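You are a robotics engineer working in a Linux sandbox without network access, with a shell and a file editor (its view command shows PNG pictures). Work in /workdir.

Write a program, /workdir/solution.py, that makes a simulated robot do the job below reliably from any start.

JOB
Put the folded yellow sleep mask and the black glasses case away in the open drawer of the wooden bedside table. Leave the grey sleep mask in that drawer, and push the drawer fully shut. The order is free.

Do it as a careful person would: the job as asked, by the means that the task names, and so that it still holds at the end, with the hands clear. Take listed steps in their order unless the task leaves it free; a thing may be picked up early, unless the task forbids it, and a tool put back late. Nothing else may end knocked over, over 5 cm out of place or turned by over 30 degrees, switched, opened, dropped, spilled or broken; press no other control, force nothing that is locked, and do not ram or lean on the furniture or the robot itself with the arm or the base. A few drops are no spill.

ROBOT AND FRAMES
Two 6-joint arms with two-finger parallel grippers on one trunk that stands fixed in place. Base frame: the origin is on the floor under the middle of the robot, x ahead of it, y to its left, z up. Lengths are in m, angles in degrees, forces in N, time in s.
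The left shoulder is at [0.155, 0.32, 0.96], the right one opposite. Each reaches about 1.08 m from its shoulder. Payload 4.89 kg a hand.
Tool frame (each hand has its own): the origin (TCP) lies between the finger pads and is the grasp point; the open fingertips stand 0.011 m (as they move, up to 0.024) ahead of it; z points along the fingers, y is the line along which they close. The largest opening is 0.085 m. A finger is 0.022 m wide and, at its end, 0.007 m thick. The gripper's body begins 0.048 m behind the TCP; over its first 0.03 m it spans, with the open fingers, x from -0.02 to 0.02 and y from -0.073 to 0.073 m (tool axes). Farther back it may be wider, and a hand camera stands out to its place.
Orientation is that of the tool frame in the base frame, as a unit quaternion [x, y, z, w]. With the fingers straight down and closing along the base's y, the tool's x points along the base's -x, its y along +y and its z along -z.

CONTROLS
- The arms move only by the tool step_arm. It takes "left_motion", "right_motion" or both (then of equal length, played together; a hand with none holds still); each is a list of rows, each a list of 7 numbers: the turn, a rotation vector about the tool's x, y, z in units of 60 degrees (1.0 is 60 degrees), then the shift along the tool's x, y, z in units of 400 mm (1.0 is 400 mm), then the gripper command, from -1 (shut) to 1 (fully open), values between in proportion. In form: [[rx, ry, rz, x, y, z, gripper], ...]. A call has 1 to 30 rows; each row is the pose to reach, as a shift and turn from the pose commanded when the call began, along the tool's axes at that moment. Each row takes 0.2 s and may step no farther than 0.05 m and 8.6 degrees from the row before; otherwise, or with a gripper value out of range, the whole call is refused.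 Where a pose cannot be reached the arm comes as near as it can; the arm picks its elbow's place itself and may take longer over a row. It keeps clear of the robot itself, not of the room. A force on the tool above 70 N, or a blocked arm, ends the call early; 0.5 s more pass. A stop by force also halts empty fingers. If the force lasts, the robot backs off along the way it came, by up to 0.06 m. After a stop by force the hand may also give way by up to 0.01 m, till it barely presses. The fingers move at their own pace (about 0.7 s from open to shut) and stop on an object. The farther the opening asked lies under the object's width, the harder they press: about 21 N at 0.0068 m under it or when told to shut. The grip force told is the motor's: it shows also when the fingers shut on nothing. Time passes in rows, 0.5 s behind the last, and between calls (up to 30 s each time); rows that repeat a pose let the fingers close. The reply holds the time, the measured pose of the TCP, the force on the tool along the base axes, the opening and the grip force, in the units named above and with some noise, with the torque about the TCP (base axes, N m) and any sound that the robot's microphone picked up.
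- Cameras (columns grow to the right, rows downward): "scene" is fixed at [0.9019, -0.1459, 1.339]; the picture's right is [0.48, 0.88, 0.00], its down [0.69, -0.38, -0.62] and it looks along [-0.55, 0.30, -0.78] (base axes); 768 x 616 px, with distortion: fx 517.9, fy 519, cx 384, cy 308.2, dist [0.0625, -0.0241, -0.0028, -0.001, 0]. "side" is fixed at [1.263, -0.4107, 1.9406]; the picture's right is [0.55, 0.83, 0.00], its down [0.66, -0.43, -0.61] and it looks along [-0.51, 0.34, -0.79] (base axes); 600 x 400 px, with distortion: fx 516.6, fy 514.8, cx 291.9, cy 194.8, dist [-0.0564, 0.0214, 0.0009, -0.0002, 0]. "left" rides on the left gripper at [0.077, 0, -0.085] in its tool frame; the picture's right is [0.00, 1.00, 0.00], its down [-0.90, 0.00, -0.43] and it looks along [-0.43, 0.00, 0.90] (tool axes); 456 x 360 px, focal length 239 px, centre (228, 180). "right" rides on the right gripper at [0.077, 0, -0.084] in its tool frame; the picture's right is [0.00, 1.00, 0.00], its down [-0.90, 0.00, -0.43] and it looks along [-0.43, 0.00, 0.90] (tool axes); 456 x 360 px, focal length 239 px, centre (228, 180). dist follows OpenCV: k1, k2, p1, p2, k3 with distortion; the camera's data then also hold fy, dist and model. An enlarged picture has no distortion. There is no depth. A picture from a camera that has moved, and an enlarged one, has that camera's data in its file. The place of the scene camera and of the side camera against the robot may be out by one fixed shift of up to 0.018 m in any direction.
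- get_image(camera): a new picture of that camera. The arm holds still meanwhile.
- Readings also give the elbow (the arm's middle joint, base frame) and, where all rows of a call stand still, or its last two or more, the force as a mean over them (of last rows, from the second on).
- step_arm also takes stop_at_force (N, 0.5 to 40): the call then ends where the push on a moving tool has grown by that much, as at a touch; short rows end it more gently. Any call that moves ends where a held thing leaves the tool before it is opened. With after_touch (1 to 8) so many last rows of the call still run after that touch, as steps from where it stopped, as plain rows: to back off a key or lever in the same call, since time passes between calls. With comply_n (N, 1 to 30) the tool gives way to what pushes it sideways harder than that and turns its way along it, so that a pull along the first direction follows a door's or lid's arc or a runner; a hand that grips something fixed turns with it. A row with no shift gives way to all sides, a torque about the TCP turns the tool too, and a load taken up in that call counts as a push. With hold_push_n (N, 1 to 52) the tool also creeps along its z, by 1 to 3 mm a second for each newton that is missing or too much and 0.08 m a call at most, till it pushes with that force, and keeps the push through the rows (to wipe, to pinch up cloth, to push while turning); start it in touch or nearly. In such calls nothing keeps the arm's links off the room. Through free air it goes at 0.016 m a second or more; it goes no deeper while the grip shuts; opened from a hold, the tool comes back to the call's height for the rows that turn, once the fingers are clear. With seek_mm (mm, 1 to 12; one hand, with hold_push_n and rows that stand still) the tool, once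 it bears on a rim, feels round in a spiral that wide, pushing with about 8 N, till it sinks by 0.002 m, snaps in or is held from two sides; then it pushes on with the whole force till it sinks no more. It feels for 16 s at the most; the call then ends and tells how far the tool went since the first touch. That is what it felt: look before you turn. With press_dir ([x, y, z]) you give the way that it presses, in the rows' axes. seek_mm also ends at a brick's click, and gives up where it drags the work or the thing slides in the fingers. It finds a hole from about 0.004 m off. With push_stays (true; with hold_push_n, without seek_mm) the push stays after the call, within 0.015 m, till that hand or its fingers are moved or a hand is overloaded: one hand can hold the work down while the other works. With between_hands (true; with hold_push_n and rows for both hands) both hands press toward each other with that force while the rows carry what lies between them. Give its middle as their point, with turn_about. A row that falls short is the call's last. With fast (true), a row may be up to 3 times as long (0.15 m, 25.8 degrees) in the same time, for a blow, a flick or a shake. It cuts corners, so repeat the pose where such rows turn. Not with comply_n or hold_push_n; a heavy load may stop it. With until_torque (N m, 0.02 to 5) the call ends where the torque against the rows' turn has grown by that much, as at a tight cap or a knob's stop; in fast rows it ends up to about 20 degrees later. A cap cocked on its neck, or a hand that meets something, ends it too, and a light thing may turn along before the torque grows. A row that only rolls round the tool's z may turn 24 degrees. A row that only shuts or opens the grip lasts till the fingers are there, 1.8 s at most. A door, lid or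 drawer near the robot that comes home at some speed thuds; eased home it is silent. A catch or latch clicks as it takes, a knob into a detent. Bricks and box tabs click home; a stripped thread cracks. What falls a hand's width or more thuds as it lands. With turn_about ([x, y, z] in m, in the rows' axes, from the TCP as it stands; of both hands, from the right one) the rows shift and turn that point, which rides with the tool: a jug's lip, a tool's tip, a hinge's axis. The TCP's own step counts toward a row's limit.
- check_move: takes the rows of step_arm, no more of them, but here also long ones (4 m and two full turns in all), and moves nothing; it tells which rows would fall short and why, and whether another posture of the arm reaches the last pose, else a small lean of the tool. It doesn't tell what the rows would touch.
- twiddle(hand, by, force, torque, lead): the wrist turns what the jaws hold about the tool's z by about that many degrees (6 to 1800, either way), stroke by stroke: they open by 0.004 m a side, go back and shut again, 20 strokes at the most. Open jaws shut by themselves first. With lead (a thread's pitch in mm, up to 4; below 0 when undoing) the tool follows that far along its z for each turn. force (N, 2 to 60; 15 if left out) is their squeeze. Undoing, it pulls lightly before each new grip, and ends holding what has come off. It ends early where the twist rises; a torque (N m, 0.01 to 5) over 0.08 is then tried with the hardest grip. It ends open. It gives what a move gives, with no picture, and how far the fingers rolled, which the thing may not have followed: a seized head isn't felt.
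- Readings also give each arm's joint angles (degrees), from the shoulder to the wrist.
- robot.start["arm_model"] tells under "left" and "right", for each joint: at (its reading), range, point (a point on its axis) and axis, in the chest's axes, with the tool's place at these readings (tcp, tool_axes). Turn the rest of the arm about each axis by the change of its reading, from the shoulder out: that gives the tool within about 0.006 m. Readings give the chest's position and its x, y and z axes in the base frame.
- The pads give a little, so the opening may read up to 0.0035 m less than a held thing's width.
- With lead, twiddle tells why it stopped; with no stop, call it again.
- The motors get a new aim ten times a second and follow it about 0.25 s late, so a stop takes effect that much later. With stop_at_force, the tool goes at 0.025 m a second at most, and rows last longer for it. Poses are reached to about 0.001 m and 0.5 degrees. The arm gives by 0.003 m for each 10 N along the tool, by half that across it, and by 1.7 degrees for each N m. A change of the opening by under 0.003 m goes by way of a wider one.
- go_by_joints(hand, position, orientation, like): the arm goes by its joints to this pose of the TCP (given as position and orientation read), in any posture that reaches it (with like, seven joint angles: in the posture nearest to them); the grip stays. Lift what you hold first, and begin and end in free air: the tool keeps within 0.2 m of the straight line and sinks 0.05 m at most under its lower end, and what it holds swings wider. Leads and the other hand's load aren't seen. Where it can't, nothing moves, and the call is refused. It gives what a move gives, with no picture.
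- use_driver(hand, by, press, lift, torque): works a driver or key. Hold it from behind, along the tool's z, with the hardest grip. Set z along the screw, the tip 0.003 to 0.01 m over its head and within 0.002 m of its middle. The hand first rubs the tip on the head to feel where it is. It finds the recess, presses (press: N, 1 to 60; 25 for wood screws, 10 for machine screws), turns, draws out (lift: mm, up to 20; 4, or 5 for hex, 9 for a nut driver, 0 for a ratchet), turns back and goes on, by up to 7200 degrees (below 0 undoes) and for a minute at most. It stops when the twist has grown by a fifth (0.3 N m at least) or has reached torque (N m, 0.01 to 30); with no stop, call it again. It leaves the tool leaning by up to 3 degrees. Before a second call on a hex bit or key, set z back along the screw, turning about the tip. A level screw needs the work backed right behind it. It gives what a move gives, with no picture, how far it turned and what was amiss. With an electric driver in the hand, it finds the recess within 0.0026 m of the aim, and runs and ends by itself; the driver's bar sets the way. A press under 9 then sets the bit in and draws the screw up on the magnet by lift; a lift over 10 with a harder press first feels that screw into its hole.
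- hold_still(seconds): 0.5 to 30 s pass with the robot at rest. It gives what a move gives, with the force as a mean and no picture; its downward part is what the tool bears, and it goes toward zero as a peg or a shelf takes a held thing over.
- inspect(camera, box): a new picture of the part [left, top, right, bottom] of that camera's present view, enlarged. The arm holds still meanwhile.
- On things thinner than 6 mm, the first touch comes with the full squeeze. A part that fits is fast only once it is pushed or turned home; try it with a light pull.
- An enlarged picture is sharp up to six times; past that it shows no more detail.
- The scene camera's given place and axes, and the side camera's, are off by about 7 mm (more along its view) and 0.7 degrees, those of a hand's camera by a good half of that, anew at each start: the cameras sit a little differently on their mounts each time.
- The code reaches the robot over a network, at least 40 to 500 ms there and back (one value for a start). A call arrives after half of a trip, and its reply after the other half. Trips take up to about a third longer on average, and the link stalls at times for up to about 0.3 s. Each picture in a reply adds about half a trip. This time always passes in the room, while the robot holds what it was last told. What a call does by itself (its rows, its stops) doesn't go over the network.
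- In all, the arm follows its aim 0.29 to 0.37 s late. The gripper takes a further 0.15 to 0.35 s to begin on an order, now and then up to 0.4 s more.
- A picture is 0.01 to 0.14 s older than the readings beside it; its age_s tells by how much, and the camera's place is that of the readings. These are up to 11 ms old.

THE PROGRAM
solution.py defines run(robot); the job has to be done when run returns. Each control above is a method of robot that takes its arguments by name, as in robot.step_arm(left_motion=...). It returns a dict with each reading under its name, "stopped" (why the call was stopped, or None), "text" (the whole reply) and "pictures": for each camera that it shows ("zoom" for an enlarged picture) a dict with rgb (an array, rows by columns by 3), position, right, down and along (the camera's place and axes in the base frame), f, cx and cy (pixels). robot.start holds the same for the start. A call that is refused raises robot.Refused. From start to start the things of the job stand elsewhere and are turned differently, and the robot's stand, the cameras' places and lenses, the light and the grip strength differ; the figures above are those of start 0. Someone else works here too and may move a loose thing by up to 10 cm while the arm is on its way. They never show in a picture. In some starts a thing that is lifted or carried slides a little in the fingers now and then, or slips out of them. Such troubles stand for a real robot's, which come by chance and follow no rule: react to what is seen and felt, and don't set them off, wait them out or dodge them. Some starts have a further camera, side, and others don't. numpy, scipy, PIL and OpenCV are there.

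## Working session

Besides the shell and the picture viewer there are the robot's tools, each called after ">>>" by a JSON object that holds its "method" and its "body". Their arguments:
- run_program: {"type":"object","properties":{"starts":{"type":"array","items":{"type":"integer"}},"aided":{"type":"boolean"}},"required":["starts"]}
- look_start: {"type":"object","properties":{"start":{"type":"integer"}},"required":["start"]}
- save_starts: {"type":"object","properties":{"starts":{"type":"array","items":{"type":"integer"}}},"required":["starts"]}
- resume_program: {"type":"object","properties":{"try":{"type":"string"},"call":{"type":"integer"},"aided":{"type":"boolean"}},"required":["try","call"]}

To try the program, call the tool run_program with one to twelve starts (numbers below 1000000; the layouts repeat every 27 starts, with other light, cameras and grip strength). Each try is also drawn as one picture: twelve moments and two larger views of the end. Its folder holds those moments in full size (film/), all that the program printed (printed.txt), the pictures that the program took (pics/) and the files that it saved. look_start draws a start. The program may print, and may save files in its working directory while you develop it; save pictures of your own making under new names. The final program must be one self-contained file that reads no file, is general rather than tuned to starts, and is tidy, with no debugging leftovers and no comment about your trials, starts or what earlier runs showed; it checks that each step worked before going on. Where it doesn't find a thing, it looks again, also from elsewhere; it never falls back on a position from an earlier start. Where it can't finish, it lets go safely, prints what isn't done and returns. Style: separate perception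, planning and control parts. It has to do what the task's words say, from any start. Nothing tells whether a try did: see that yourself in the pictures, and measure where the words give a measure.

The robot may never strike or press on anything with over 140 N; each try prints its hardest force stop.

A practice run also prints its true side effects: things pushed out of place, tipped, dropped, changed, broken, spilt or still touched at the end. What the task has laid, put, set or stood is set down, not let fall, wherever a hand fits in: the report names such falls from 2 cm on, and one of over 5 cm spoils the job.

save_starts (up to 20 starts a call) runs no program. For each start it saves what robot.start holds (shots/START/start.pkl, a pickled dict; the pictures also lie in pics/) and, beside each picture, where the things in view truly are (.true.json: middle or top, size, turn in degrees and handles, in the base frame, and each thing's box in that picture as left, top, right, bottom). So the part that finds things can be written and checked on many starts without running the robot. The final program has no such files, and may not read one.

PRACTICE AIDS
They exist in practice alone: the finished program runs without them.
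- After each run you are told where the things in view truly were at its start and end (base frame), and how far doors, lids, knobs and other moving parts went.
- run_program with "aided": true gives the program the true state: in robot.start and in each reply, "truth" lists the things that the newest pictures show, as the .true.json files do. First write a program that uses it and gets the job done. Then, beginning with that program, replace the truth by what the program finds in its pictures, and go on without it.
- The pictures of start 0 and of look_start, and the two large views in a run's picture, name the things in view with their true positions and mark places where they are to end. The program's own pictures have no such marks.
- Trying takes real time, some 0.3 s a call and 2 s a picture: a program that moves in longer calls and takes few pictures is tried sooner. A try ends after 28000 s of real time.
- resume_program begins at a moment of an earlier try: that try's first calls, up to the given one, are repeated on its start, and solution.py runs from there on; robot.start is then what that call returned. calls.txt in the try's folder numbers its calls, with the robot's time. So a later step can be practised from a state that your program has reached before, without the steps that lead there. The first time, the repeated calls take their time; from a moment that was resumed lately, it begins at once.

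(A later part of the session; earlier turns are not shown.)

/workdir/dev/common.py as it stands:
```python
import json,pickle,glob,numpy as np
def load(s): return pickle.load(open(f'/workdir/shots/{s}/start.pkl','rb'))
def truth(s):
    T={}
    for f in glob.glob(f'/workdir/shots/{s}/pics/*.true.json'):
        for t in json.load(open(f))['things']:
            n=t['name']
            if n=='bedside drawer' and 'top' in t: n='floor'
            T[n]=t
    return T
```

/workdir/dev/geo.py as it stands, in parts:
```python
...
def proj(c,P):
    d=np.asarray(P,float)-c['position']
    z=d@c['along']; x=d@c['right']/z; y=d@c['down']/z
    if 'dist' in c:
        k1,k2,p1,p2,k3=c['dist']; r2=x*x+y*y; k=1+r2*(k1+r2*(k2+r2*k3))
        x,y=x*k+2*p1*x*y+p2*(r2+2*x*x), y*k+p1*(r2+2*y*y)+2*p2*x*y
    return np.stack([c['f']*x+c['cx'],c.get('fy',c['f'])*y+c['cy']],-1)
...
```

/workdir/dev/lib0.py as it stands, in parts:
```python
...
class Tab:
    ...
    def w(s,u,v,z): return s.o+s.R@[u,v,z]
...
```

```bash
mkdir -p /workdir/parts; cd /workdir/parts; cat > 0_models.py <<'E'
"""Put the yellow sleep mask and the glasses case into the bedside drawer and push it shut.

Lengths are in metres, angles in degrees.  The table frame (u, v, z) has its origin on the floor
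under the middle of the top's front edge; u points into the table and v to its left.  The pose of
a hand is (x, y, z, yaw, lean) in the base frame, see tool_axes().  A box is (low corner, high
corner) written as six numbers.
"""
from collections import namedtuple
from itertools import product

import cv2
import numpy as np
from scipy.optimize import least_squares, minimize
from scipy.spatial.transform import Rotation

# ======================================================================================
# Shapes of the furniture, the things and the robot
# ======================================================================================

TOP_Z, TOP_DEPTH, TOP_HALF = 0.4725, 0.380, 0.241
POST_Z = 0.485
PANEL_U, PANEL_THICK, PANEL_HALF, PANEL_Z = 0.0115, 0.016, 0.200, 0.413     # the drawer's front
SIDE_INNER, SIDE_OUTER, SIDE_Z = 0.172, 0.183, 0.405                        # its side walls
DRAWER_Z, DRAWER_DEPTH = 0.307, 0.315                                       # its floor
BED_Z, BED_EDGE = 0.490, -0.29

LOW_ROOM = np.array([[-0.02, -0.265, 0, 0.40, 0.265, POST_Z],               # table
                     [-2.0, -2.0, 0, 0.42, BED_EDGE, BED_Z]])               # bed
TALL_ROOM = np.array([[0.415, -2.0, 0, 1.0, 2.0, 2.5],                      # wall
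                      [0.385, 0.27, 0.5, 1.0, 0.45, 0.72],                  # wall socket
                      [0.30, -2.0, 0, 1.0, -0.28, 1.2],                     # headboard
                      [-0.6, 0.82, 0, 1.0, 2.0, 1.2]])                      # desk
TRUNK = np.array([[-0.15, -0.56, 0.73, 0.16, 0.56, 0.81],                   # in the base frame
                  [-0.10, -0.10, 0, 0.10, 0.10, 1.6]])

HANDS = ("left", "right")
ARM_BASE = {"left": np.array([0.06, 0.42, 0.96]), "right": np.array([0.06, -0.42, 0.96])}
ARM_SIDE = {"left": -1, "right": 1}
UPPER_ARM, FOREARM, WRIST_ASIDE, WRIST_LINK, WRIST_TO_TCP = 0.425, 0.392, 0.134, 0.100, 0.242
FULL_OPEN = 0.085

Thing = namedtuple("Thing", "name outline height")
Spot = namedtuple("Spot", "u v z yaw")      # where a thing lies; z is the height of its support


def rounded_rectangle(length, width, radius):
    angles = np.radians(np.arange(7.5, 360, 15))
    around = np.c_[np.cos(angles), np.sin(angles)]
    return np.sign(around) * [length / 2 - radius, width / 2 - radius] + radius * around


# A folded mask is measured from the point on its strap where it is pinched, x toward its tip.
MASK_OUTLINE = np.array([[-0.035, -0.042], [-0.035, 0.042], [-0.015, 0.048], [0.010, 0.050],
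                         [0.035, 0.040], [0.055, 0.025], [0.071, 0.0], [0.055, -0.025],
                         [0.035, -0.040], [0.010, -0.048], [-0.015, -0.047]])
STRAP_WIDTH = 0.014
CASE_WIDTH = 0.064
CASE = Thing("glasses case", rounded_rectangle(0.159, CASE_WIDTH, 0.027), 0.040)
YELLOW_MASK = Thing("yellow sleep mask", MASK_OUTLINE, 0.018)
GREY_MASK = Thing("grey sleep mask", MASK_OUTLINE, 0.018)


def turn(yaw):
    """Rotation about the vertical."""
    c, s = np.cos(np.radians(yaw)), np.sin(np.radians(yaw))
    return np.array([[c, -s, 0], [s, c, 0], [0, 0, 1]])


def wrap(angle, period=360):
    return (angle + period / 2) % period - period / 2


def tool_axes(yaw, lean):
    """Axes (columns) of a hand that points down with its camera side toward the heading `yaw`.

    A positive `lean` tips the fingers away from the camera side.
    """
    yaw, lean = np.radians(np.broadcast_arrays(yaw, lean))
    ahead = np.stack([np.cos(yaw), np.sin(yaw), 0 * yaw], -1)
    down = np.array([0, 0, -1.0])
    c, s = np.cos(lean)[..., None], np.sin(lean)[..., None]
    x, z = c * ahead + s * down, c * down - s * ahead
    return np.stack([x, np.cross(z, x), z], -1)


def fingertip(opening):
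    """How far the fingertips stand ahead of the TCP."""
    return np.sqrt(0.0575 ** 2 - (opening / 2 - 0.0055) ** 2) - 0.033


def finger_boxes(opening):
    """Fingers and knuckles in the tool frame."""
    tip, y = fingertip(opening), opening / 2
    knuckle = np.interp(opening, [0, 0.03, 0.068, FULL_OPEN], [0.064, 0.067, 0.070, 0.076])
    one = np.array([[-0.011, y, tip - 0.04, 0.011, y + 0.012, tip],
                    [-0.019, y, -0.06, 0.019, y + 0.018, tip - 0.036],
                    [-0.015, 0.03, -0.095, 0.015, knuckle, tip - 0.04]])
    return np.vstack([one, one * [1, -1, 1, 1, -1, 1]])


def box_points(boxes, levels=2):
    """Points on the four edges of each box that run along z."""
    return np.array([list(product(b[0::3], b[1::3], np.linspace(b[2], b[5], levels)))
                     for b in np.asarray(boxes)])


def hand_points(opening):
    """Points on the outside of a hand, in the tool frame."""
    body = [[-0.039, -0.039, -0.2, 0.039, 0.039, -0.10],
            [-0.056, -0.018, -0.122, -0.035, 0.018, -0.083],
            [0.066, -0.013, -0.116, 0.100, 0.013, -0.083]]
    return box_points(np.vstack([finger_boxes(opening), body]), 6).reshape(-1, 3)


class Table:
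    """The bedside table's place in the base frame and how far its drawer stands open."""

    def __init__(self, x, y, yaw, slide):
        self.x, self.y, self.yaw, self.slide = x, y, yaw, slide
        self.front = PANEL_U + PANEL_THICK - slide      # u of the inside of the drawer's front

    def to_base(self, points):
        return np.asarray(points, float) @ turn(self.yaw).T + [self.x, self.y, 0]

    def from_base(self, points):
        return (np.asarray(points, float) - [self.x, self.y, 0]) @ turn(self.yaw)

    def pose(self, u, v, z, yaw, lean=0.0):
        """The hand pose(s) in the base frame for values given in the table frame."""
        pose = np.stack(np.broadcast_arrays(u, v, z, yaw + self.yaw, lean), -1).astype(float)
        pose[..., :3] = self.to_base(pose[..., :3])
        return pose

    def boxes(self):
        """The solid parts, in the table frame."""
        back = self.front + DRAWER_DEPTH
        parts = [[0, -TOP_HALF, 0.454, TOP_DEPTH, TOP_HALF, TOP_Z],
                 [0.012, -0.22, 0.42, TOP_DEPTH, 0.22, 0.454],
                 [self.front - PANEL_THICK, -PANEL_HALF, 0.29, self.front, PANEL_HALF, PANEL_Z],
                 [self.front, SIDE_INNER, 0.3, back, SIDE_OUTER, SIDE_Z],
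                 [self.front, -SIDE_OUTER, 0.3, back, -SIDE_INNER, SIDE_Z]]
        parts += [[u - 0.027, v - 0.027, 0, u + 0.027, v + 0.027, POST_Z]
                  for u, v in product((0.01, 0.37), (-0.236, 0.236))]
        return np.array(parts)

    def holds_in_drawer(self, spot):
        return spot.z == DRAWER_Z and spot.u > self.front and abs(spot.v) < SIDE_INNER


def arm_posture(hand, poses):
    """The elbow-up posture for each pose.

    Returns the centres and radii of spheres that cover the arm (the hand's come last), the roll
    of the last joint, and the slack that is left to the limits of reach and joints.
    """
    poses = np.atleast_2d(poses)
    tcp, axes = poses[:, :3], tool_axes(poses[:, 3], poses[:, 4])
    along, base, side, up = axes[..., 2], ARM_BASE[hand], ARM_SIDE[hand], np.array([0, 0, 1.0])
    wrist = tcp - WRIST_TO_TCP * along
    out = wrist - base
    radius = np.maximum(np.hypot(out[:, 0], out[:, 1]), WRIST_ASIDE)
    heading = np.arctan2(out[:, 1], out[:, 0]) - side * np.arcsin(WRIST_ASIDE / radius)
    radial = np.c_[np.cos(heading), np.sin(heading), 0 * heading]
    link = np.cross(along, np.cross(up, radial))
    link /= np.linalg.norm(link, axis=1, keepdims=True)
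    aside = side * np.cross(up, radial)
    end = wrist - WRIST_LINK * link - WRIST_ASIDE * aside       # of the forearm
    span = np.linalg.norm(end - base, axis=1)
    cosine = (UPPER_ARM ** 2 + span ** 2 - FOREARM ** 2) / (2 * UPPER_ARM * span)
    lift = (np.arctan2(((end - base) * radial).sum(1), end[:, 2] - base[2])
            - np.arccos(np.clip(cosine, -1, 1)))
    elbow = base + UPPER_ARM * (np.sin(lift)[:, None] * radial + np.cos(lift)[:, None] * up)
    roll = np.degrees(np.arctan2((link * axes[..., 1]).sum(1), -(link * axes[..., 0]).sum(1)))
    slack = np.min([UPPER_ARM + FOREARM - 0.004 - span, span - 0.14, radius - 0.22,
                    (170 - abs(roll)) * 0.002, (106 - np.degrees(lift)) * 0.002], axis=0)
    limbs = [(base + 0.138 * aside, elbow + 0.138 * aside, 0.06, 7), (elbow, end, 0.05, 8),
             (end - 0.02 * aside, end + WRIST_ASIDE * aside, 0.043, 4),
             (wrist - 0.115 * link, wrist, 0.043, 3),
             (wrist - 0.015 * along, wrist + 0.12 * along, 0.042, 4)]
    centres = [a + (b - a) * t for a, b, _, n in limbs for t in np.linspace(0, 1, n)]
    centres += [tcp + axes @ sphere[:3] for sphere in HAND_SPHERES]
    radii = [r for _, _, r, n in limbs for _ in range(n)] + list(HAND_SPHERES[:, 3])
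    return Posture(np.stack(centres, 1), np.array(radii), roll, np.degrees(heading), slack)


Posture = namedtuple("Posture", "centres radii roll heading slack")
HAND_SPHERES = np.array([[0.083, 0, -0.099, 0.022], [-0.04, 0, -0.1, 0.025],
                         [0, 0.05, -0.06, 0.03], [0, -0.05, -0.06, 0.03],
                         [0, 0.045, -0.01, 0.018], [0, -0.045, -0.01, 0.018]])

E
cat > ../dev/t_kin.py <<'E'
import sys; sys.path.insert(0,'/workdir/dev')
exec(open('/workdir/parts/0_models.py').read())
from common import load
for s in (0,7,21):
    d=load(s)
    for h in HANDS:
        p=arm_posture(h,np.r_[d[h+'_position'],180,0]); print(h,p.roll.round(1),p.heading.round(1),p.slack.round(3),p.centres[0,7].round(3),d[h+'_elbow'],d[h+'_joint angles'])
print(arm_posture('right',[[0.55,0.08,0.7,y,0] for y in (90,180,270)]).roll)
E
python3 ../dev/t_kin.py; grep -h "q \[" ../runs/006_start16/printed.txt | head -20 | cut -c1-220
```

```text
left [43.5] [43.5] [0.153] [0.212 0.564 1.33 ] [0.2146, 0.5587, 1.3299] [-43.4, 29.4, 0.0, 131.5, 161.0, 90.0, -43.4]
right [34.7] [34.7] [0.114] [ 0.323 -0.238  1.239] [0.3167, -0.2331, 1.2372] [34.7, 48.9, 0.0, 86.9, 135.8, 90.0, 34.7]
left [48.3] [48.3] [0.049] [0.165 0.538 1.355] [0.1687, 0.5323, 1.3541] [-48.2, 21.8, 0.0, 153.7, 175.5, 90.0, -48.2]
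right [31.3] [31.3] [0.132] [ 0.294 -0.278  1.285] [0.2918, -0.2718, 1.2854] [31.2, 40.1, 0.0, 91.9, 132.0, 90.0, 31.2]
left [-32.] [-32.] [0.121] [0.318 0.259 1.257] [0.3132, 0.2534, 1.2568] [32.0, 45.7, 0.0, 82.1, 127.8, 90.0, 32.0]
right [-39.] [-39.] [0.151] [ 0.227 -0.555  1.327] [0.2343, -0.5478, 1.3274] [-39.0, 30.4, 0.0, 131.2, 161.5, 90.0, -38.9]
[124.54369993  34.54369993 -55.45630007]
right t 2.4 p [0.6, -0.1206, 0.7996] err [ 0.  -0.6 -0.4] F [0.0, 0.3, 0.5] w 0.0851 0.1 q [16.4, 32.1, 0.0, 103.1, 135.3, 89.8, 53.0] stop None
right t 3.9 p [0.6, -0.1205, 0.8] err [ 0.  -0.5  0. ] F [-0.8, -1.0, -0.4] w 0.0851 0.2 q [16.5, 32.2, 0.0, 102.8, 134.8, 90.1, 53.4] stop None
right t 5.6 p [0.6007, -0.1196, 0.8004] err [0.7 0.4 0.4] F [-0.8, 0.2, 0.4] w 0.0685 0.1 q [16.6, 32.3, 0.0, 102.6, 134.7, 90.1, 53.5] stop None
right t 7.1 p [0.6006, -0.1195, 0.8005] err [0.6 0.5 0.5] F [0.7, 0.0, -0.1] w 0.0685 0.0 q [16.7, 32.2, 0.0, 102.8, 135.1, 90.5, 53.1] stop None
right t 9.5 p [0.5997, -0.1204, 0.7993] err [-0.3 -0.4 -0.7] F [0.0, -0.8, 0.1] w 0.0 25.8 q [16.3, 32.1, 0.0, 103.3, 135.6, 89.6, 53.2] stop None
right t 11.0 p [0.5998, -0.1202, 0.8002] err [-0.2 -0.2  0.2] F [-1.1, 0.4, 0.5] w 0.0 25.7 q [16.5, 32.1, 0.0, 102.9, 134.8, 89.9, 53.4] stop None
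right t 14.9 p [0.5987, -0.1196, 0.8] err [-1.3  0.4  0. ] F [-0.2, -0.4, 0.3] w 0.0 26.2 q [16.7, 32.1, 0.0, 103.2, 135.4, 90.2, -37.0] stop None
right t 16.5 p [0.601, -0.12, 0.7999] err [ 1.   0.  -0.1] F [0.0, 1.7, 0.0] w 0.0 26.0 q [16.6, 32.2, 0.0, 102.9, 135.3, 90.2, -36.6] stop None
right t 18.1 p [0.5996, -0.1198, 0.8005] err [-0.4  0.2  0.5] F [0.1, 0.0, 0.1] w 0.0851 0.1 q [16.5, 32.1, 0.0, 102.9, 134.9, 89.8, -36.7] stop None
right t 19.6 p [0.5996, -0.1198, 0.8005] err [-0.4  0.2  0.5] F [-0.2, 0.1, 0.1] w 0.0851 0.0 q [16.5, 32.1, 0.0, 102.9, 134.9, 89.8, -36.7] stop None
```

```bash
cd /workdir; cat > dev/t_fing.py <<'E'
import sys; sys.path.insert(0,'/workdir/dev')
exec(open('/workdir/parts/0_models.py').read())
from common import load; from geo import proj
tiles=[]
for s in (1,9,6):
    d=load(s); p=d['pictures']['left']; R=Rotation.from_quat(d['left_orientation']).as_matrix(); t=np.array(d['left_position'])
    if s==1: print(R.T@(p['position']-t),R.T@p['along'],R.T@p['down'],R.T@p['right'])
    k=4; im=cv2.resize((255*(p['rgb'][190:,:,::-1]/255.)**0.55).astype(np.uint8),None,fx=k,fy=k,interpolation=cv2.INTER_CUBIC)
    for b in box_points(finger_boxes(0.085)):
        px=(proj(p,b@R.T+t)-[0,190])*k
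        cv2.polylines(im,[cv2.convexHull(px.astype(np.int32))],True,(255,255,0),1)
    tiles.append(im[:520])
cv2.imwrite('dev/m1.png',np.vstack(tiles))
E
python3 dev/t_fing.py
```

```text
[ 0.0772 -0.0004 -0.0838] [-0.4303  0.      0.9026] [-0.9026 -0.0011 -0.4303] [-1.e-03  1.e+00 -5.e-04]
```

View /workdir/dev/m1.png

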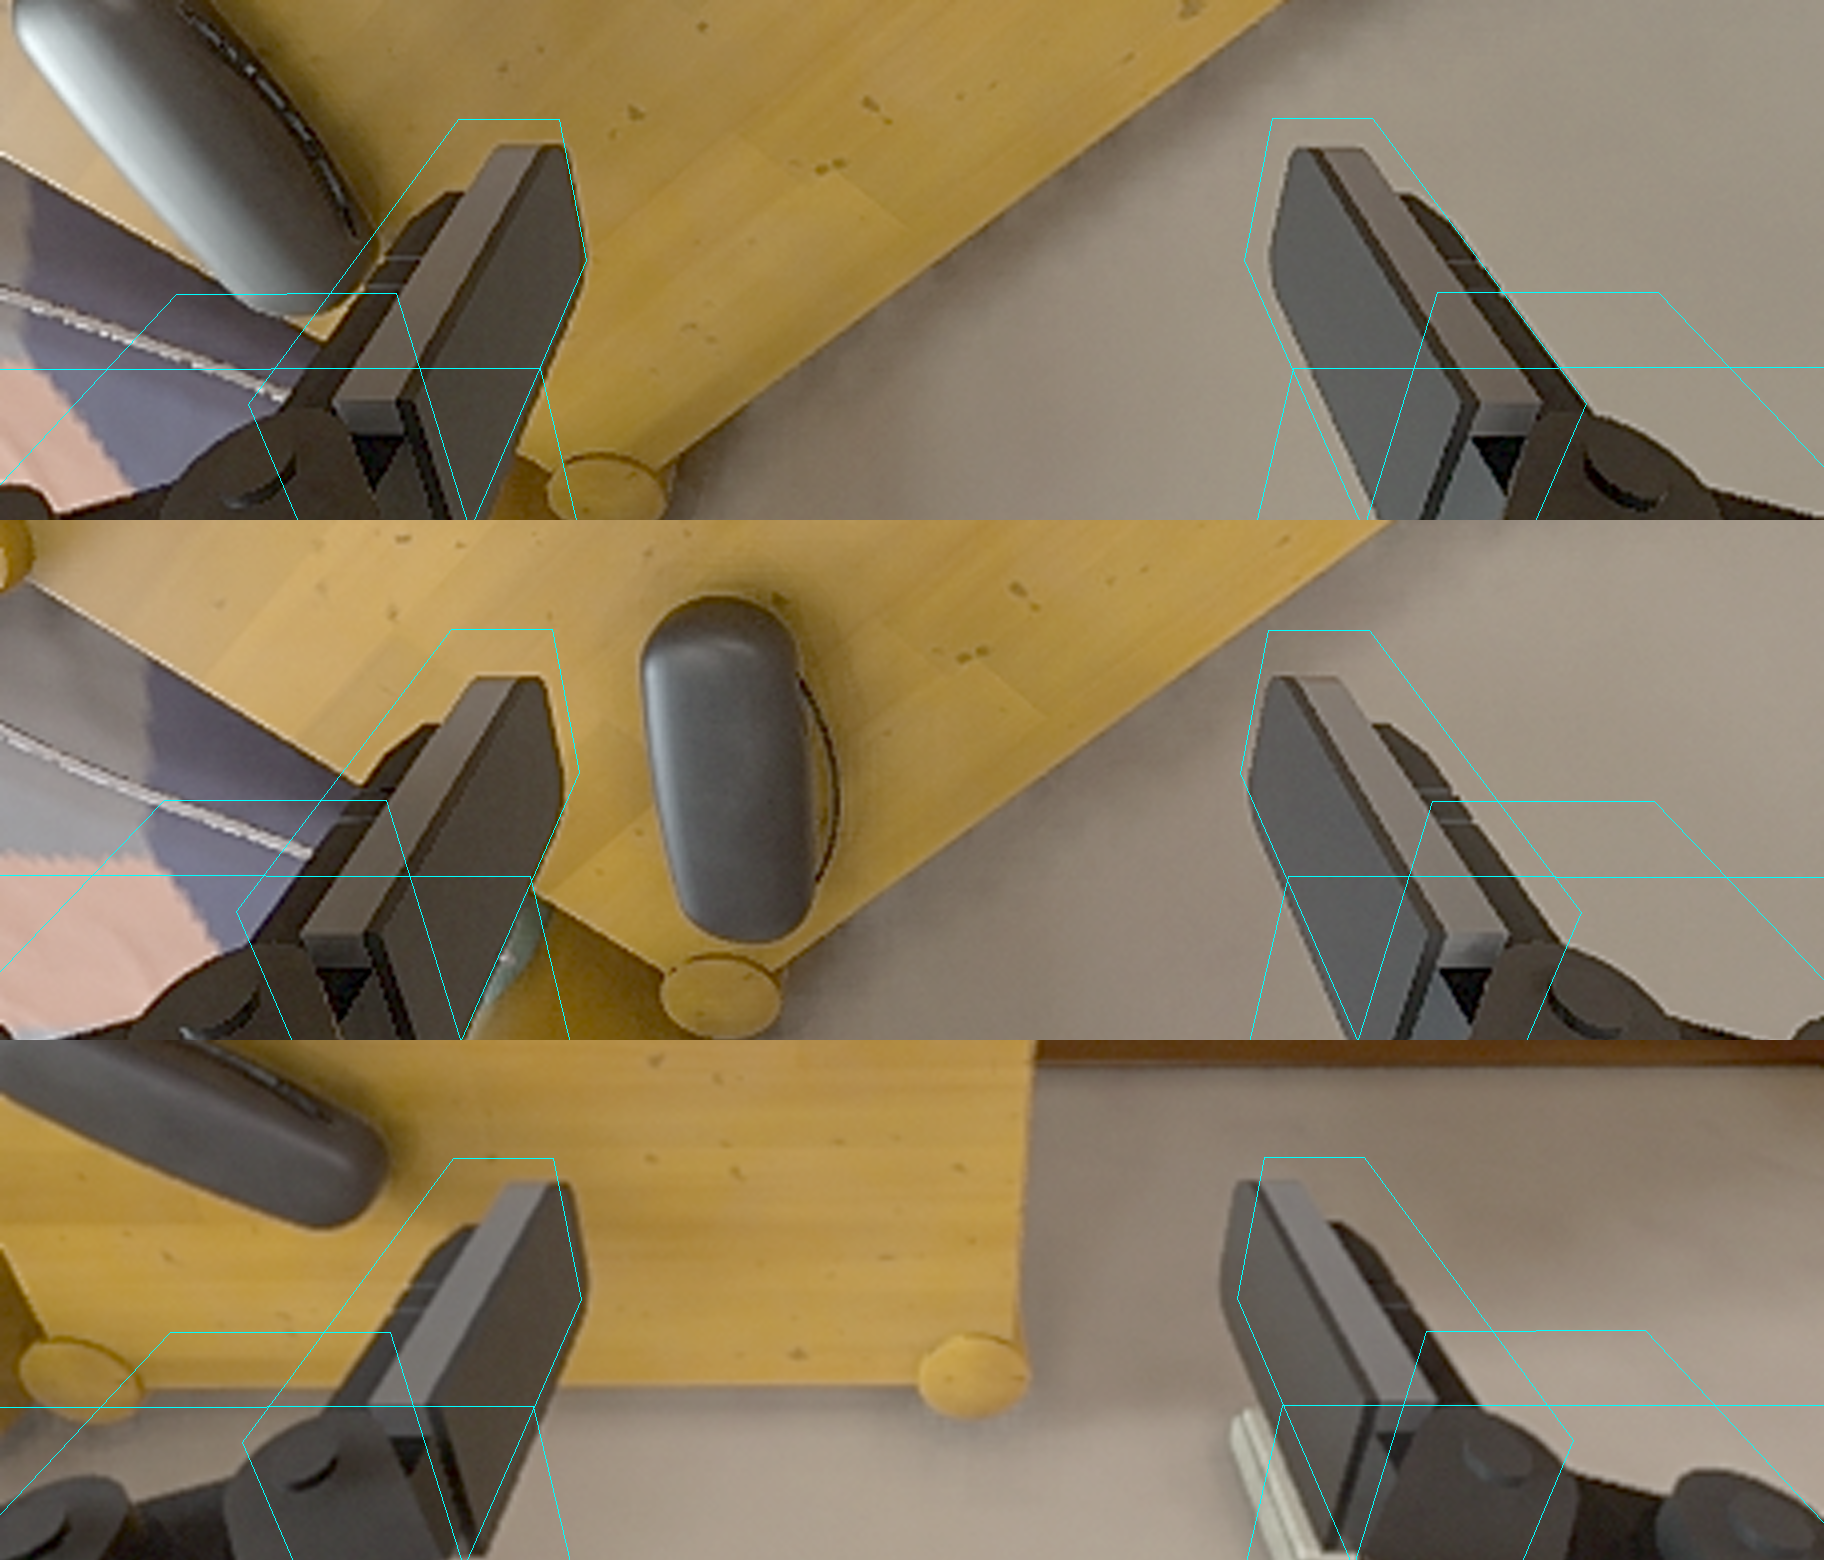

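```bash
cd /workdir/parts; cat > 1_perception.py <<'E'

# ======================================================================================
# Perception
# ======================================================================================

class Camera:
    """A pinhole camera with OpenCV's lens distortion."""

    def __init__(self, picture, correction=np.zeros(6)):
        """`correction` is a shift and a rotation vector in the camera's own axes."""
        axes = np.stack([picture["right"], picture["down"], picture["along"]], 1)
        self.origin = np.asarray(picture["position"]) + axes @ correction[:3]
        self.axes = axes @ Rotation.from_rotvec(correction[3:]).as_matrix()
        self.focal = np.array([picture["f"], picture.get("fy", picture["f"])])
        self.centre = np.array([picture["cx"], picture["cy"]])
        self.lens = picture.get("dist")

    def depth(self, points):
        return (points - self.origin) @ self.axes[:, 2]

    def project(self, points):
        local = (points - self.origin) @ self.axes
        flat = local[..., :2] / np.maximum(local[..., 2:], 1e-3)
        if self.lens is not None:
            k1, k2, p1, p2, k3 = self.lens
            x, y = flat[..., 0], flat[..., 1]
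            r2 = np.minimum(x * x + y * y, 1.5)
            radial = 1 + r2 * (k1 + r2 * (k2 + r2 * k3))
            flat = np.stack([x * radial + 2 * p1 * x * y + p2 * (r2 + 2 * x * x),
                             y * radial + 2 * p2 * x * y + p1 * (r2 + 2 * y * y)], -1)
        return np.clip(flat * self.focal + self.centre, -1e4, 1e4)


HandState = namedtuple("HandState", "position axes pose opening")


def sample(image, pixels):
    """The image's values at the pixels; zero outside of it."""
    grid = (pixels - 0.5).astype(np.float32).reshape(-1, pixels.shape[-2], 2)
    values = cv2.remap(image, grid, None, cv2.INTER_LINEAR)
    return values.reshape(pixels.shape[:-1] + image.shape[2:])


def fill_hull(image, pixels, value):
    hull = cv2.convexHull(np.round((pixels - 0.5) * 16).astype(np.int32))
    cv2.fillConvexPoly(image, hull, value, shift=4)


class View:
    """A picture, its camera, and the part of it that the robot does not cover."""

    def __init__(self, name, picture, hands, correction=np.zeros(6)):
        self.picture, self.hand = picture, hands.get(name)
        self.camera = Camera(picture, correction)
        self.rgb = cv2.GaussianBlur(picture["rgb"].astype(np.float32), (0, 0), 0.7)
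        self.log_rgb = np.log(self.rgb + 12)
        self.free = np.zeros(self.rgb.shape[:2], np.float32)
        self.free[3:-3, 3:-3] = 1
        for hand, state in hands.items():
            if hand == name:
                self._cover_fingers(state)
            else:
                self._cover_arm(arm_posture(hand, state.pose))

    def _cover_fingers(self, state):
        self.free[-20:] = 0
        for corners in box_points(finger_boxes(state.opening)):
            fill_hull(self.free, self.camera.project(corners @ state.axes.T + state.position), 0)

    def _cover_arm(self, posture):
        centres = posture.centres[0]
        for pixel, depth, radius in zip(self.camera.project(centres), self.camera.depth(centres),
                                        posture.radii):
            if depth > radius:
                size = int((radius + 0.015) * self.camera.focal[0] / depth)
                cv2.circle(self.free, (int(pixel[0]), int(pixel[1])), size, 0, -1)

    def shows(self, table, points):
        """Which points of the table frame are in sight."""
        eye = table.from_base(self.camera.origin)
        seen = sample(self.free, self.camera.project(table.to_base(points))) > 0.99
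        rays = np.where(abs(points - eye) < 1e-9, 1e-9, points - eye)
        for box in table.boxes():
            near, far = (box[:3] + 0.001 - eye) / rays, (box[3:] - 0.001 - eye) / rays
            enter, leave = np.minimum(near, far).max(-1), np.maximum(near, far).min(-1)
            seen &= (enter > leave) | (enter > 1) | (leave < 0)
        return seen


def ramp(value, middle, half_width):
    """A soft yes (+1) or no (-1) to `value` > `middle`."""
    return np.clip((value - middle) / half_width, -1, 1)


def warmth(rgb):
    """High for wood, near zero for anything black or grey."""
    return (rgb[..., 0] - rgb[..., 2]) / (rgb[..., 0] + rgb[..., 2] + 10)


def redness(rgb):
    return 1 - (rgb[..., 1] + 3) / (rgb[..., 0] + 3)


def best_match(layers, paint, yaws, radius, cell, allowed=True):
    """Slide and turn a pattern over maps; returns (score, row, column, yaw) of the best fit.

    `paint(x, y)` gives one weight image for each layer from coordinates in the pattern's frame.
    """
    steps = np.arange(-round(radius / cell), round(radius / cell) + 1) * cell
    rows, columns = np.meshgrid(steps, steps, indexing="ij")
    best = (-np.inf, 0, 0, 0)
    for yaw in yaws:
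        c, s = np.cos(np.radians(yaw)), np.sin(np.radians(yaw))
        kernels = paint(c * rows + s * columns, c * columns - s * rows)
        score = sum(cv2.filter2D(np.float32(layer), -1, np.float32(kernel),
                                 borderType=cv2.BORDER_CONSTANT)
                    for layer, kernel in zip(layers, kernels))
        score = np.where(allowed, score, -np.inf)
        best = max(best, (score.max(), *np.unravel_index(score.argmax(), score.shape), yaw))
    return best


def unit(weights):
    return weights / weights.sum()


# ---- The table -----------------------------------------------------------------------

def find_table(views):
    """Rough place of the table: a wooden top with a drawer's outline standing out in front."""
    cell, slide, middle = 0.01, 0.2, 0.1
    xs, ys = np.arange(0, 1.4, cell), np.arange(-1.2, 1.2, cell)
    layers = np.zeros((5, len(xs), len(ys)))
    for view, (layer, z) in product(views, ((1, TOP_Z), (3, PANEL_Z))):
        pixels = view.camera.project(np.stack(np.meshgrid(xs, ys, [z], indexing="ij"), -1)[:, :, 0])
        rgb, free = sample(cv2.blur(view.rgb, (3, 3)), pixels), sample(view.free, pixels)
        seen = cv2.erode(free, np.ones((3, 3))) > 0.99
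        wood = np.minimum(ramp(warmth(rgb), 0.42, 0.1), ramp(-redness(rgb), -0.42, 0.04))
        glow = np.log(np.maximum(rgb[..., 0] - rgb[..., 2], 0) + 15)
        slope = np.array(np.gradient(glow)) * seen
        layers[layer:layer + 2] += slope / (np.hypot(*slope) + 0.1)
        if z == TOP_Z:
            layers[0] += wood * seen

    def paint(x, y):
        u = x + middle
        top = (u > 0) & (u < TOP_DEPTH) & (abs(y) < TOP_HALF)
        drawer = (u > PANEL_U - slide) & (u < 0.1) & (abs(y) < 0.19)
        kernels = [0.3 * unit(top)]
        for shape, part, weight in ((top, 1, 1.0), (drawer, u < -0.02, 0.5)):
            slope = np.array(np.gradient(cv2.GaussianBlur(np.float32(shape), (0, 0), 0.8))) * part
            kernels += list(weight * slope / np.hypot(*slope).sum())
        return kernels

    score, row, column, yaw = best_match(layers, paint, range(-120, 121, 3), 0.4, cell)
    x, y, _ = [xs[row], ys[column], 0] - middle * turn(yaw)[:, 0]
    return Table(x, y, yaw, slide), score


def edge_samples(segments, spacing):
    """Points along the segments, each paired with a point a little farther on: (n, 2, 3)."""
    pairs = []
    for a, b in np.array(segments, float):
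        length = np.linalg.norm(b - a)
        points = np.linspace(a, b, max(2, round(length / spacing)))
        pairs.append(np.stack([points, points + 0.001 * (b - a) / length], 1))
    return np.vstack(pairs)


def mirrored(segments):
    """The segments and their mirror images, which keep the same side on their left."""
    return list(segments) + [np.multiply([b, a], [1, -1, 1]) for a, b in segments]


# Seen from above, the table's edges have the brighter wood on their left.
BODY_EDGES = edge_samples(mirrored([
    [(0, 0.2, TOP_Z), (0, 0.005, TOP_Z)],
    [(0.33, TOP_HALF, TOP_Z), (0.05, TOP_HALF, TOP_Z)],
    [(TOP_DEPTH, 0.005, TOP_Z), (TOP_DEPTH, 0.19, TOP_Z)],
    [(-0.025, SIDE_OUTER, SIDE_Z), (-0.14, SIDE_OUTER, SIDE_Z)]]), 0.008)
PANEL_EDGES = edge_samples(mirrored([
    [(PANEL_U, 0.19, PANEL_Z), (PANEL_U, 0.025, PANEL_Z)],
    [(PANEL_U + PANEL_THICK, 0.005, PANEL_Z), (PANEL_U + PANEL_THICK, 0.165, PANEL_Z)]]), 0.012)
PAD_EDGES = edge_samples(mirrored([
    [(0.0105, 0.0435, 0.0065), (0.0105, 0.0495, 0.0065)],
    [(0.0105, 0.0500, 0.0055), (0.0105, 0.0500, 0.0)],
    [(0.008, 0.0425, 0.0065), (-0.008, 0.0425, 0.0065)],
    [(-0.0105, 0.0425, 0.002), (-0.0105, 0.0425, -0.028)]]), 0.0012)


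def edge_pixels(camera, pairs):
    """Pixels of edge samples and the picture's unit normals toward the edges' left."""
    pixels = camera.project(pairs)
    step = pixels[..., 1, :] - pixels[..., 0, :]
    step /= np.linalg.norm(step, axis=-1, keepdims=True) + 1e-9
    return pixels[..., 0, :], step[..., ::-1] * [1, -1]


def edge_strength(view, pixels, normals, one_sided):
    """The step in colour across edges; if `one_sided`, only a step up toward the left counts."""
    step = sample(view.log_rgb, pixels + normals) - sample(view.log_rgb, pixels - normals)
    return step[..., 0] if one_sided else np.linalg.norm(step, axis=-1) / 1.7


def edge_support(view, camera, pairs, one_sided):
    strength = edge_strength(view, *edge_pixels(camera, pairs), one_sided)
    return np.tanh(strength / 0.3).mean(-1)


def snap_to_edges(view, camera, pairs, one_sided):
    """Where the picture's edges run near the samples: (which have one, pixels, normals)."""
    pixels, normals = edge_pixels(camera, pairs)
    offsets = np.arange(-3, 3.01, 0.125)
    strength = edge_strength(view, pixels + offsets[:, None, None] * normals, normals, one_sided)
    found = (strength.max(0) > 0.08) & (abs(offsets[strength.argmax(0)]) < 3)
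    peak = np.maximum(strength - 0.7 * strength.max(0), 0) + 1e-9
    return found, pixels + (offsets @ peak / peak.sum(0))[:, None] * normals, normals


def measure_table(view, rough):
    """Fit the table, its drawer and the hand camera's seat to the edges in a view from above.

    The open finger pads tie the camera to the hand.  Returns (table, camera correction), or None
    if the picture does not bear the fit out.
    """
    pads = PAD_EDGES @ view.hand.axes.T + view.hand.position
    given = Camera(view.picture)
    shifts = np.array(list(product(*[np.arange(-0.009, 0.009, 0.0005)] * 2, (-0.004, 0, 0.004))))
    support = edge_support(view, given, pads - (shifts @ given.axes.T)[:, None, None], False)
    correction = np.r_[shifts[support.argmax()], 0, 0, 0]
    camera = Camera(view.picture, correction)

    body = BODY_EDGES[view.shows(rough, BODY_EDGES[:, 0])]
    if len(body) < 30:
        return None
    moves = np.array(list(product(*[np.arange(-0.036, 0.037, 0.002)] * 2, [0])))
    yaws = rough.yaw + np.arange(-6, 7)
    support = np.array([edge_support(view, camera, moves[:, None, None] + Table(
        rough.x, rough.y, yaw, 0).to_base(body), True) for yaw in yaws])
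    best_yaw, best_move = np.unravel_index(support.argmax(), support.shape)
    table = Table(*(moves[best_move, :2] + [rough.x, rough.y]), yaws[best_yaw], rough.slide)
    slides = np.arange(0.03, 0.28, 0.001)
    panels = table.to_base(PANEL_EDGES - slides[:, None, None, None] * [1, 0, 0])
    slide = slides[edge_support(view, camera, panels, True).argmax()]

    def model(values):
        table = Table(*values[:4])
        edges = np.vstack([BODY_EDGES, PANEL_EDGES - [table.slide, 0, 0]])
        return table, Camera(view.picture, values[4:]), edges

    values = np.r_[table.x, table.y, table.yaw, slide, correction]
    likely_seat = np.repeat([0.004, 0.005], 3)
    for _ in range(3):
        table, camera, edges = model(values)
        in_sight = view.shows(table, edges[:, 0])
        found, targets, normals = map(np.concatenate, zip(
            snap_to_edges(view, camera, table.to_base(edges), True),
            snap_to_edges(view, camera, pads, False)))
        used = found & np.r_[in_sight, np.ones(len(pads), bool)]

        def misses(values):
            table, camera, edges = model(values)
            pixels = camera.project(np.vstack([table.to_base(edges[:, 0]), pads[:, 0]]))
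            return ((pixels - targets) * normals).sum(1)

        def residuals(values):
            softened = np.arcsinh(misses(values)[used] / 0.3) * 0.3
            return np.r_[softened / 2, values[4:] / likely_seat]

        values = least_squares(residuals, values, x_scale="jac").x
    agrees = (used & (abs(misses(values)) < 1.2))[:len(edges)]
    on_panel = np.arange(len(edges)) >= len(BODY_EDGES)
    for part in (on_panel, ~on_panel):
        if agrees[part].sum() < max(15, 0.5 * in_sight[part].sum()):
            return None
    return Table(*values[:4]), values[4:]

E
cat > ../dev/sol.py <<'E'
import glob,sys
sys.path.insert(0,'/workdir/dev')
for _f in sorted(glob.glob('/workdir/parts/[0-9]_*.py')): exec(compile(open(_f).read(),_f,'exec'))
from common import load,truth
def hstate(p,R,w):
    y=R[:,1]; return HandState(np.array(p),R,np.r_[p,np.degrees(np.arctan2(y[0],-y[1])),np.degrees(np.arctan2(-R[2,0],-R[2,2]))],w)
def start_views(s,cams=('scene','side','left','right')):
    d=load(s); hands={h:hstate(d[h+'_position'],Rotation.from_quat(d[h+'_orientation']).as_matrix(),0.085) for h in HANDS}
    return [View(c,d['pictures'][c],hands) for c in cams]
def true_table(s):
    t=truth(s); f=t['floor']; d=t['bedside drawer']; yaw=round(np.degrees(np.arctan2(-d['axis'][1],-d['axis'][0])))
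    o=np.r_[f['top'][:2],0]+0.012*turn(yaw)[:,0]; return Table(o[0],o[1],yaw,0.198)
E
cat > ../dev/t_coarse.py <<'E'
from sol import *
import time
for s in range(40):
    T=true_table(s); out=[]
    for cams in(('scene','side','left','right'),('scene','left','right'),('scene',),('left','right')):
        t0=time.time(); t,sc=find_table(start_views(s,cams)); e=T.from_base([t.x,t.y,0])
        out.append('%4.0f %4.0f %4.0f sc %.2f'%(e[0]*1e3,e[1]*1e3,t.yaw-T.yaw,sc))
    print(s,' | '.join(out),'%.1fs'%(time.time()-t0),flush=True)
E
cd ../dev; python3 t_coarse.py
```

```text
0   -9  -30    0 sc 1.83 |   -9  -30    0 sc 1.07 |  -17  -23    0 sc 0.70 |   -2    5    0 sc 0.59 4.6s
1   -9   -1    0 sc 2.11 |   -9   -1    0 sc 1.38 |   -9   13    0 sc 0.83 |   -2    6    0 sc 0.60 4.5s
2   -2   -2    0 sc 2.01 |   -2  -16    0 sc 1.52 |    5  -23    0 sc 0.79 |   -2   -2    0 sc 0.96 4.9s
3   -2    5    0 sc 2.43 |   -2    5    0 sc 1.70 |    5   12    0 sc 0.85 |   -2    5    0 sc 0.93 4.6s
4   -2   -8    0 sc 2.49 |   -2   -8    0 sc 1.73 |   -9  -15    0 sc 0.85 |   -2   -8    0 sc 0.97 4.6s
5   -2   -9    0 sc 2.08 |   -9   -2    0 sc 1.52 |  -17   -9    0 sc 0.90 |   -2    5    0 sc 0.71 4.9s
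6  -22   -6    0 sc 2.12 |  -22  -16    0 sc 1.38 |  -42  -41    3 sc 0.80 |   -2   -6    0 sc 0.96 4.8s
7   -9   -2    0 sc 2.15 |   -2   -9    0 sc 1.50 |   -9  -16    0 sc 0.78 |   -2    5    0 sc 0.81 4.6s
8   -9   -1    0 sc 2.06 |   -2   -8    0 sc 1.49 |   -9   -1    0 sc 0.66 |    5   -1    0 sc 0.93 4.6s
9  -45   -8    0 sc 1.69 |  -45   -8    0 sc 1.32 |  -45   -8    0 sc 0.88 |    5   -1    0 sc 0.74 4.9s
10   -9   -2    0 sc 1.79 |   -9   -2    0 sc 0.96 |  -17  -37    0 sc 0.56 |   -2    5    0 sc 0.68 4.6s
11   -2    5    0 sc 1.88 |   -2    5    0 sc 1.08 |   -9   26    0 sc 0.41 |   -2   -9    0 sc 0.78 4.6s
12   -2    5    0 sc 2.01 |   -2    5    0 sc 1.16 |  517 -194  -66 sc 0.54 |   -2    5    0 sc 0.75 4.5s
13  -52  -16    0 sc 1.84 |  -45  -23    0 sc 1.14 |  -52  -30    0 sc 0.80 |    5   -2    0 sc 0.69 4.5s
14   -2   -8    0 sc 2.19 |   -2   -8    0 sc 1.43 |    5  -16    0 sc 0.77 |   -2   -8    0 sc 0.68 4.7s
15  -16   -8    0 sc 2.05 |   -9   -1    0 sc 1.45 |  -16    6    0 sc 0.85 |    5   -1    0 sc 0.73 4.6s
16   -9   -2    0 sc 2.17 |   -9   -2    0 sc 1.39 |   -9  -45    0 sc 0.64 |   -2    5    0 sc 1.05 4.8s
17   -9   -2    0 sc 1.70 |   -9   -2    0 sc 1.41 |   -9   -2    0 sc 0.42 |   -9   -2    0 sc 1.00 4.7s
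18  -24  -16    0 sc 1.51 |   -9   31   -3 sc 1.15 |  -16   24   -3 sc 0.77 |    5   -2    0 sc 0.70 4.7s
19   -2   -8    0 sc 2.39 |   -2   -8    0 sc 1.64 |   -2   -8    0 sc 0.88 |   -2   -8    0 sc 0.77 4.9s
20   -2   -8    0 sc 1.91 |   -2   -8    0 sc 1.36 |    5  -16    0 sc 0.62 |    5   -1    0 sc 0.86 6.1s
21  -11    4    0 sc 2.10 |  -11   -6    0 sc 1.42 |  -11  -16    0 sc 0.94 |  -11    4    0 sc 0.58 5.0s
22    5   -2    0 sc 2.29 |   -2    5    0 sc 1.47 |   12    5    0 sc 0.67 |   -2    5    0 sc 0.91 4.6s
23   -2    5    0 sc 2.12 |   -2    5    0 sc 1.38 |   -9   12    0 sc 0.77 |   -2    5    0 sc 0.71 5.0s
24   -2   -9    0 sc 2.05 |   -2   -9    0 sc 1.24 |   -2  -23    0 sc 0.65 |   -2    5    0 sc 0.73 5.1s
25  -17   -9    0 sc 2.15 |  -17   -9    0 sc 1.36 |  -24  -16    0 sc 0.92 |    5   -2    0 sc 0.77 4.8s
26   -9   -2    0 sc 2.54 |   -9   -2    0 sc 1.77 |   -9   -2    0 sc 0.76 |   -2   -9    0 sc 1.03 4.6s
27   -2   -9    0 sc 2.25 |    5   -2    0 sc 1.64 |   12   -9    0 sc 0.73 |   -2    5    0 sc 1.05 4.5s
28  -44  -23    0 sc 1.84 |   -2  -23    0 sc 1.37 |   -9  -30    0 sc 0.81 |    5   -1    0 sc 0.74 4.6s
29   -9  -23    0 sc 1.85 |   -2  -16    0 sc 1.27 |    5  -23    0 sc 0.68 |    5    5    0 sc 0.80 4.5s
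Still running in the background as job /tmp/bash_jobs.1000/321c62fc73c0 (pid 2130).
```

```bash
kill -- -$(cat /tmp/bash_jobs.1000/321c62fc73c0/pid) 2>/dev/null; cd /workdir/dev; cat > t_pad.py <<'E'
from sol import *
# mean finger-pad geometry: fit the camera shift in each start picture, then look at what is left on each edge
res=[];sh=[]
for s in range(40):
  for v in start_views(s,('left','right')):
    pads=PAD_EDGES@v.hand.axes.T+v.hand.position; given=Camera(v.picture)
    shifts=np.array(list(product(*[np.arange(-0.009,0.009,0.0005)]*2,(-0.004,0,0.004))))
    sup=edge_support(v,given,pads-(shifts@given.axes.T)[:,None,None],False); c=np.r_[shifts[sup.argmax()],0,0,0]
    for _ in range(2):
        f,t,n=snap_to_edges(v,Camera(v.picture,c),pads,False)
        m=lambda c:((Camera(v.picture,c).project(pads[:,0])-t)*n).sum(1)
        c=least_squares(lambda c:np.r_[np.arcsinh(m(c)[f]/.3)*.3/2,c/np.repeat([.004,.005],3)],c,x_scale='jac').x
    r=m(c); r[~f]=np.nan; res.append(r); sh.append(np.r_[c,sup.max(),np.nanmedian(abs(r))])
np.set_printoptions(precision=2,suppress=True,linewidth=200)
sh=np.array(sh); print(sh.mean(0)*1e3,sh.std(0)*1e3); print((sh[:,:6]*1e3).round(1)[:12]); print(sh[:,6].min(),sh[:,7].max()); print(np.nanmedian(res,0)); print(np.nanstd(res,0))
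E
python3 t_pad.py
```

```text
[  0.18   1.27  -2.2   -0.11   0.08   0.1  743.51 216.62] [  2.62   2.67   2.91   0.4    0.72   0.83 104.94  83.81]
[[ 1.2  3.   0.2 -0.2  0.8  0.7]
 [ 5.8 -1.3 -5.1  0.1  1.6  0.2]
 [-1.5  0.7 -1.2  0.  -0.3 -0.2]
 [-1.9  1.4 -4.8 -0.1 -0.3  0.2]
 [ 3.5  0.7  3.3  0.3  2.   1.9]
 [ 1.4  2.3 -0.9 -0.3 -1.  -1.8]
 [-1.2  3.6 -0.8 -0.3  0.7  1.4]
 [-3.7 -1.7 -0.1  0.1 -1.2 -0.2]
 [-0.4  2.1 -1.3 -0.3 -0.3 -0.2]
 [-2.5  2.8 -5.6 -0.4 -0.4  0.2]
 [-0.2  6.  -3.1 -0.6 -0.1 -0.3]
 [ 1.9  1.6  5.   0.3  1.5  1.8]]
0.5163344740867615 0.44112863004338165
[ 1.64  1.94  1.5   1.64  1.69  1.26  0.92  0.79  0.79  0.75  0.18  0.33  0.31  0.34  0.32  0.3   0.29  0.28  0.26  0.3   0.3   0.11 -0.21 -0.12 -0.07 -0.08 -0.09 -0.07 -0.09 -0.06 -0.08 -0.09 -0.09
 -0.09 -0.11 -0.1  -0.07 -0.1  -0.09 -0.05 -0.05 -0.06 -0.07 -0.07 -0.04 -0.06 -0.09 -0.13  2.27  2.21  2.24  2.35  2.2   1.09  1.16  1.16  1.2   1.76 -0.24  0.07  0.17  0.19  0.19  0.17  0.17  0.15
  0.18  0.18  0.23  0.18 -0.   -0.02 -0.04 -0.11 -0.11 -0.08 -0.07 -0.07 -0.04 -0.05 -0.07 -0.05 -0.09 -0.09 -0.07 -0.05 -0.1  -0.1  -0.08 -0.11 -0.12 -0.14 -0.12 -0.14 -0.12 -0.14]
[1.45 1.1  1.26 1.36 1.31 1.28 1.09 0.86 0.91 0.93 0.81 0.64 0.7  0.7  0.72 0.69 0.74 0.7  0.68 0.62 0.73 0.64 1.03 0.34 0.35 0.41 0.31 0.45 0.4  0.36 0.3  0.27 0.21 0.17 0.22 0.15 0.25 0.37 0.32
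 0.34 0.38 0.27 0.36 0.39 0.48 0.44 0.73 0.75 1.16 1.23 1.05 1.07 1.8  0.77 0.69 0.75 0.94 0.83 1.08 0.82 0.68 0.71 0.73 0.71 0.73 0.68 0.72 0.66 0.79 0.8  0.86 0.59 0.65 0.33 0.59 0.41 0.38 0.42
 0.43 0.3  0.29 0.24 0.23 0.18 0.16 0.25 0.35 0.36 0.38 0.31 0.28 0.3  0.48 0.42 0.43 0.46]
```

```bash
cd /workdir/dev; cat > t_pad2.py <<'E'
from sol import *
np.set_printoptions(precision=2,suppress=True,linewidth=200)
V=[v for s in range(40) for v in start_views(s,('left','right'))]
def model(g):
    a,b,zt,y0,y1,zb=g
    segs=mirrored([[(a,0.044,zt),(a,0.049,zt)],[(a,y1,0.006),(a,y1,0.001)],[(0.007,y0,zb),(-0.007,y0,zb)],[(b,y0,0.002),(b,y0,-0.028)]])
    out=[]
    for (p,q),n in zip(np.array(segs,float),[5,4,12,25]*2):
        P=np.linspace(p,q,n); out.append(np.stack([P,P+0.001*(q-p)/np.linalg.norm(q-p)],1))
    return np.vstack(out)
g=np.array([0.011,-0.011,0.0095,0.0425,0.05,0.0095]); C=np.zeros((80,6))
shifts=np.array(list(product(*[np.arange(-0.009,0.009,0.0005)]*2,(-0.004,0,0.004))))
for it in range(4):
    A=[];b=[];R=[]
    for i,v in enumerate(V):
        W=lambda g:model(g)@v.hand.axes.T+v.hand.position
        if it<2:
            given=Camera(v.picture); sup=edge_support(v,given,W(g)-(shifts@given.axes.T)[:,None,None],False); C[i]=np.r_[shifts[sup.argmax()],0,0,0]
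        f,t,n=snap_to_edges(v,Camera(v.picture,C[i]),W(g),False)
        m=lambda c,g:((Camera(v.picture,c).project(W(g)[:,0])-t)*n).sum(1)
        r=m(C[i],g); w=f/np.sqrt(1+(r/.7)**2)/0.5
        R.append(np.where(f,r,np.nan))
        Jc=np.array([(m(C[i]+1e-5*e,g)-r)/1e-5 for e in np.eye(6)]).T; Jg=np.array([(m(C[i],g+1e-5*e)-r)/1e-5 for e in np.eye(6)]).T
        a=np.zeros((len(r)+6,486)); a[:-6,6*i:6*i+6]=Jc*w[:,None]; a[:-6,480:]=Jg*w[:,None]; s=np.repeat([.003,.005],3); a[-6:,6*i:6*i+6]=np.diag(1/s)
        A.append(a); b.append(np.r_[-r*w,-C[i]/s])
    a=np.zeros((3,486)); a[0,480]=1e5; a[1,483]=1e5; a[2,482]=1e3; a[2,485]=-1e3; A.append(a); b.append([1e5*(0.011-g[0]),1e5*(0.0425-g[3]),1e3*(g[5]-g[2])])
    d=np.linalg.lstsq(np.vstack(A),np.concatenate(b),rcond=None)[0]; C+=d[:480].reshape(80,6); g+=d[480:]
    print(g*1e3,C.mean(0)*1e3,C.std(0)*1e3,np.nanmedian(abs(np.array(R))))
print(np.nanmedian(R,0)); print(np.nanmedian(abs(np.array(R)),0))
E
python3 t_pad2.py
```

```text
[ 11.   -10.87   9.14  42.5   49.36  10.95] [ 0.41  0.22  0.11 -0.05 -0.43  1.29] [2.56 2.71 3.16 3.99 3.13 3.5 ] 0.7257172686704544
[ 11.   -10.34   8.58  42.5   49.27  11.14] [ 0.35 -0.26 -0.12  0.04 -0.19  0.82] [2.49 2.68 3.26 2.91 3.   3.84] 0.6620909767651642
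[11.   -9.82  9.11 42.5  49.53 11.21] [ 0.35 -0.69 -0.33 -0.   -0.06  0.9 ] [2.52 2.67 3.45 3.25 3.5  4.56] 0.1578915765313689
[11.   -9.77  9.17 42.5  49.57 11.24] [ 0.35 -0.72 -0.34  0.19  0.    1.09] [2.52 2.66 3.52 3.16 3.41 4.62] 0.11191995139219003
[ 0.19  0.27 -0.16 -0.15  0.01 -0.06 -0.06 -0.12 -0.32  0.04  0.07  0.05  0.04  0.04  0.03  0.01  0.01 -0.01  0.   -0.06 -0.29 -0.02 -0.02  0.   -0.    0.   -0.02 -0.01  0.   -0.    0.02 -0.01  0.02
  0.02  0.01  0.04  0.06  0.03  0.06  0.07  0.08  0.06 -0.05 -0.74 -2.25 -0.12  0.08 -0.14 -0.14  0.16  0.26 -0.25  0.22  0.23  0.21 -0.29 -0.06  0.02  0.    0.02  0.01  0.03  0.02  0.04  0.05  0.03
  0.05  0.2  -0.02  0.05  0.07  0.03 -0.03 -0.02 -0.01 -0.03  0.03 -0.   -0.01  0.01 -0.02 -0.03 -0.04 -0.04 -0.04 -0.06 -0.08 -0.07 -0.08 -0.1  -0.07 -0.08]
[0.26 0.44 0.2  0.16 0.13 0.23 0.24 0.25 0.35 0.09 0.12 0.08 0.08 0.08 0.09 0.08 0.08 0.09 0.08 0.1  0.3  0.09 0.09 0.09 0.07 0.07 0.07 0.08 0.05 0.06 0.06 0.05 0.06 0.07 0.05 0.06 0.07 0.07 0.1
 0.1  0.11 0.11 0.13 0.74 2.25 1.76 0.17 0.15 0.17 0.2  0.3  0.31 0.29 0.33 0.26 0.29 0.1  0.08 0.08 0.06 0.08 0.07 0.06 0.08 0.09 0.08 0.08 1.22 1.26 0.25 0.14 0.1  0.12 0.1  0.1  0.1  0.11 0.09
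 0.09 0.12 0.12 0.1  0.11 0.11 0.09 0.12 0.11 0.11 0.11 0.14 0.12 0.15]
```

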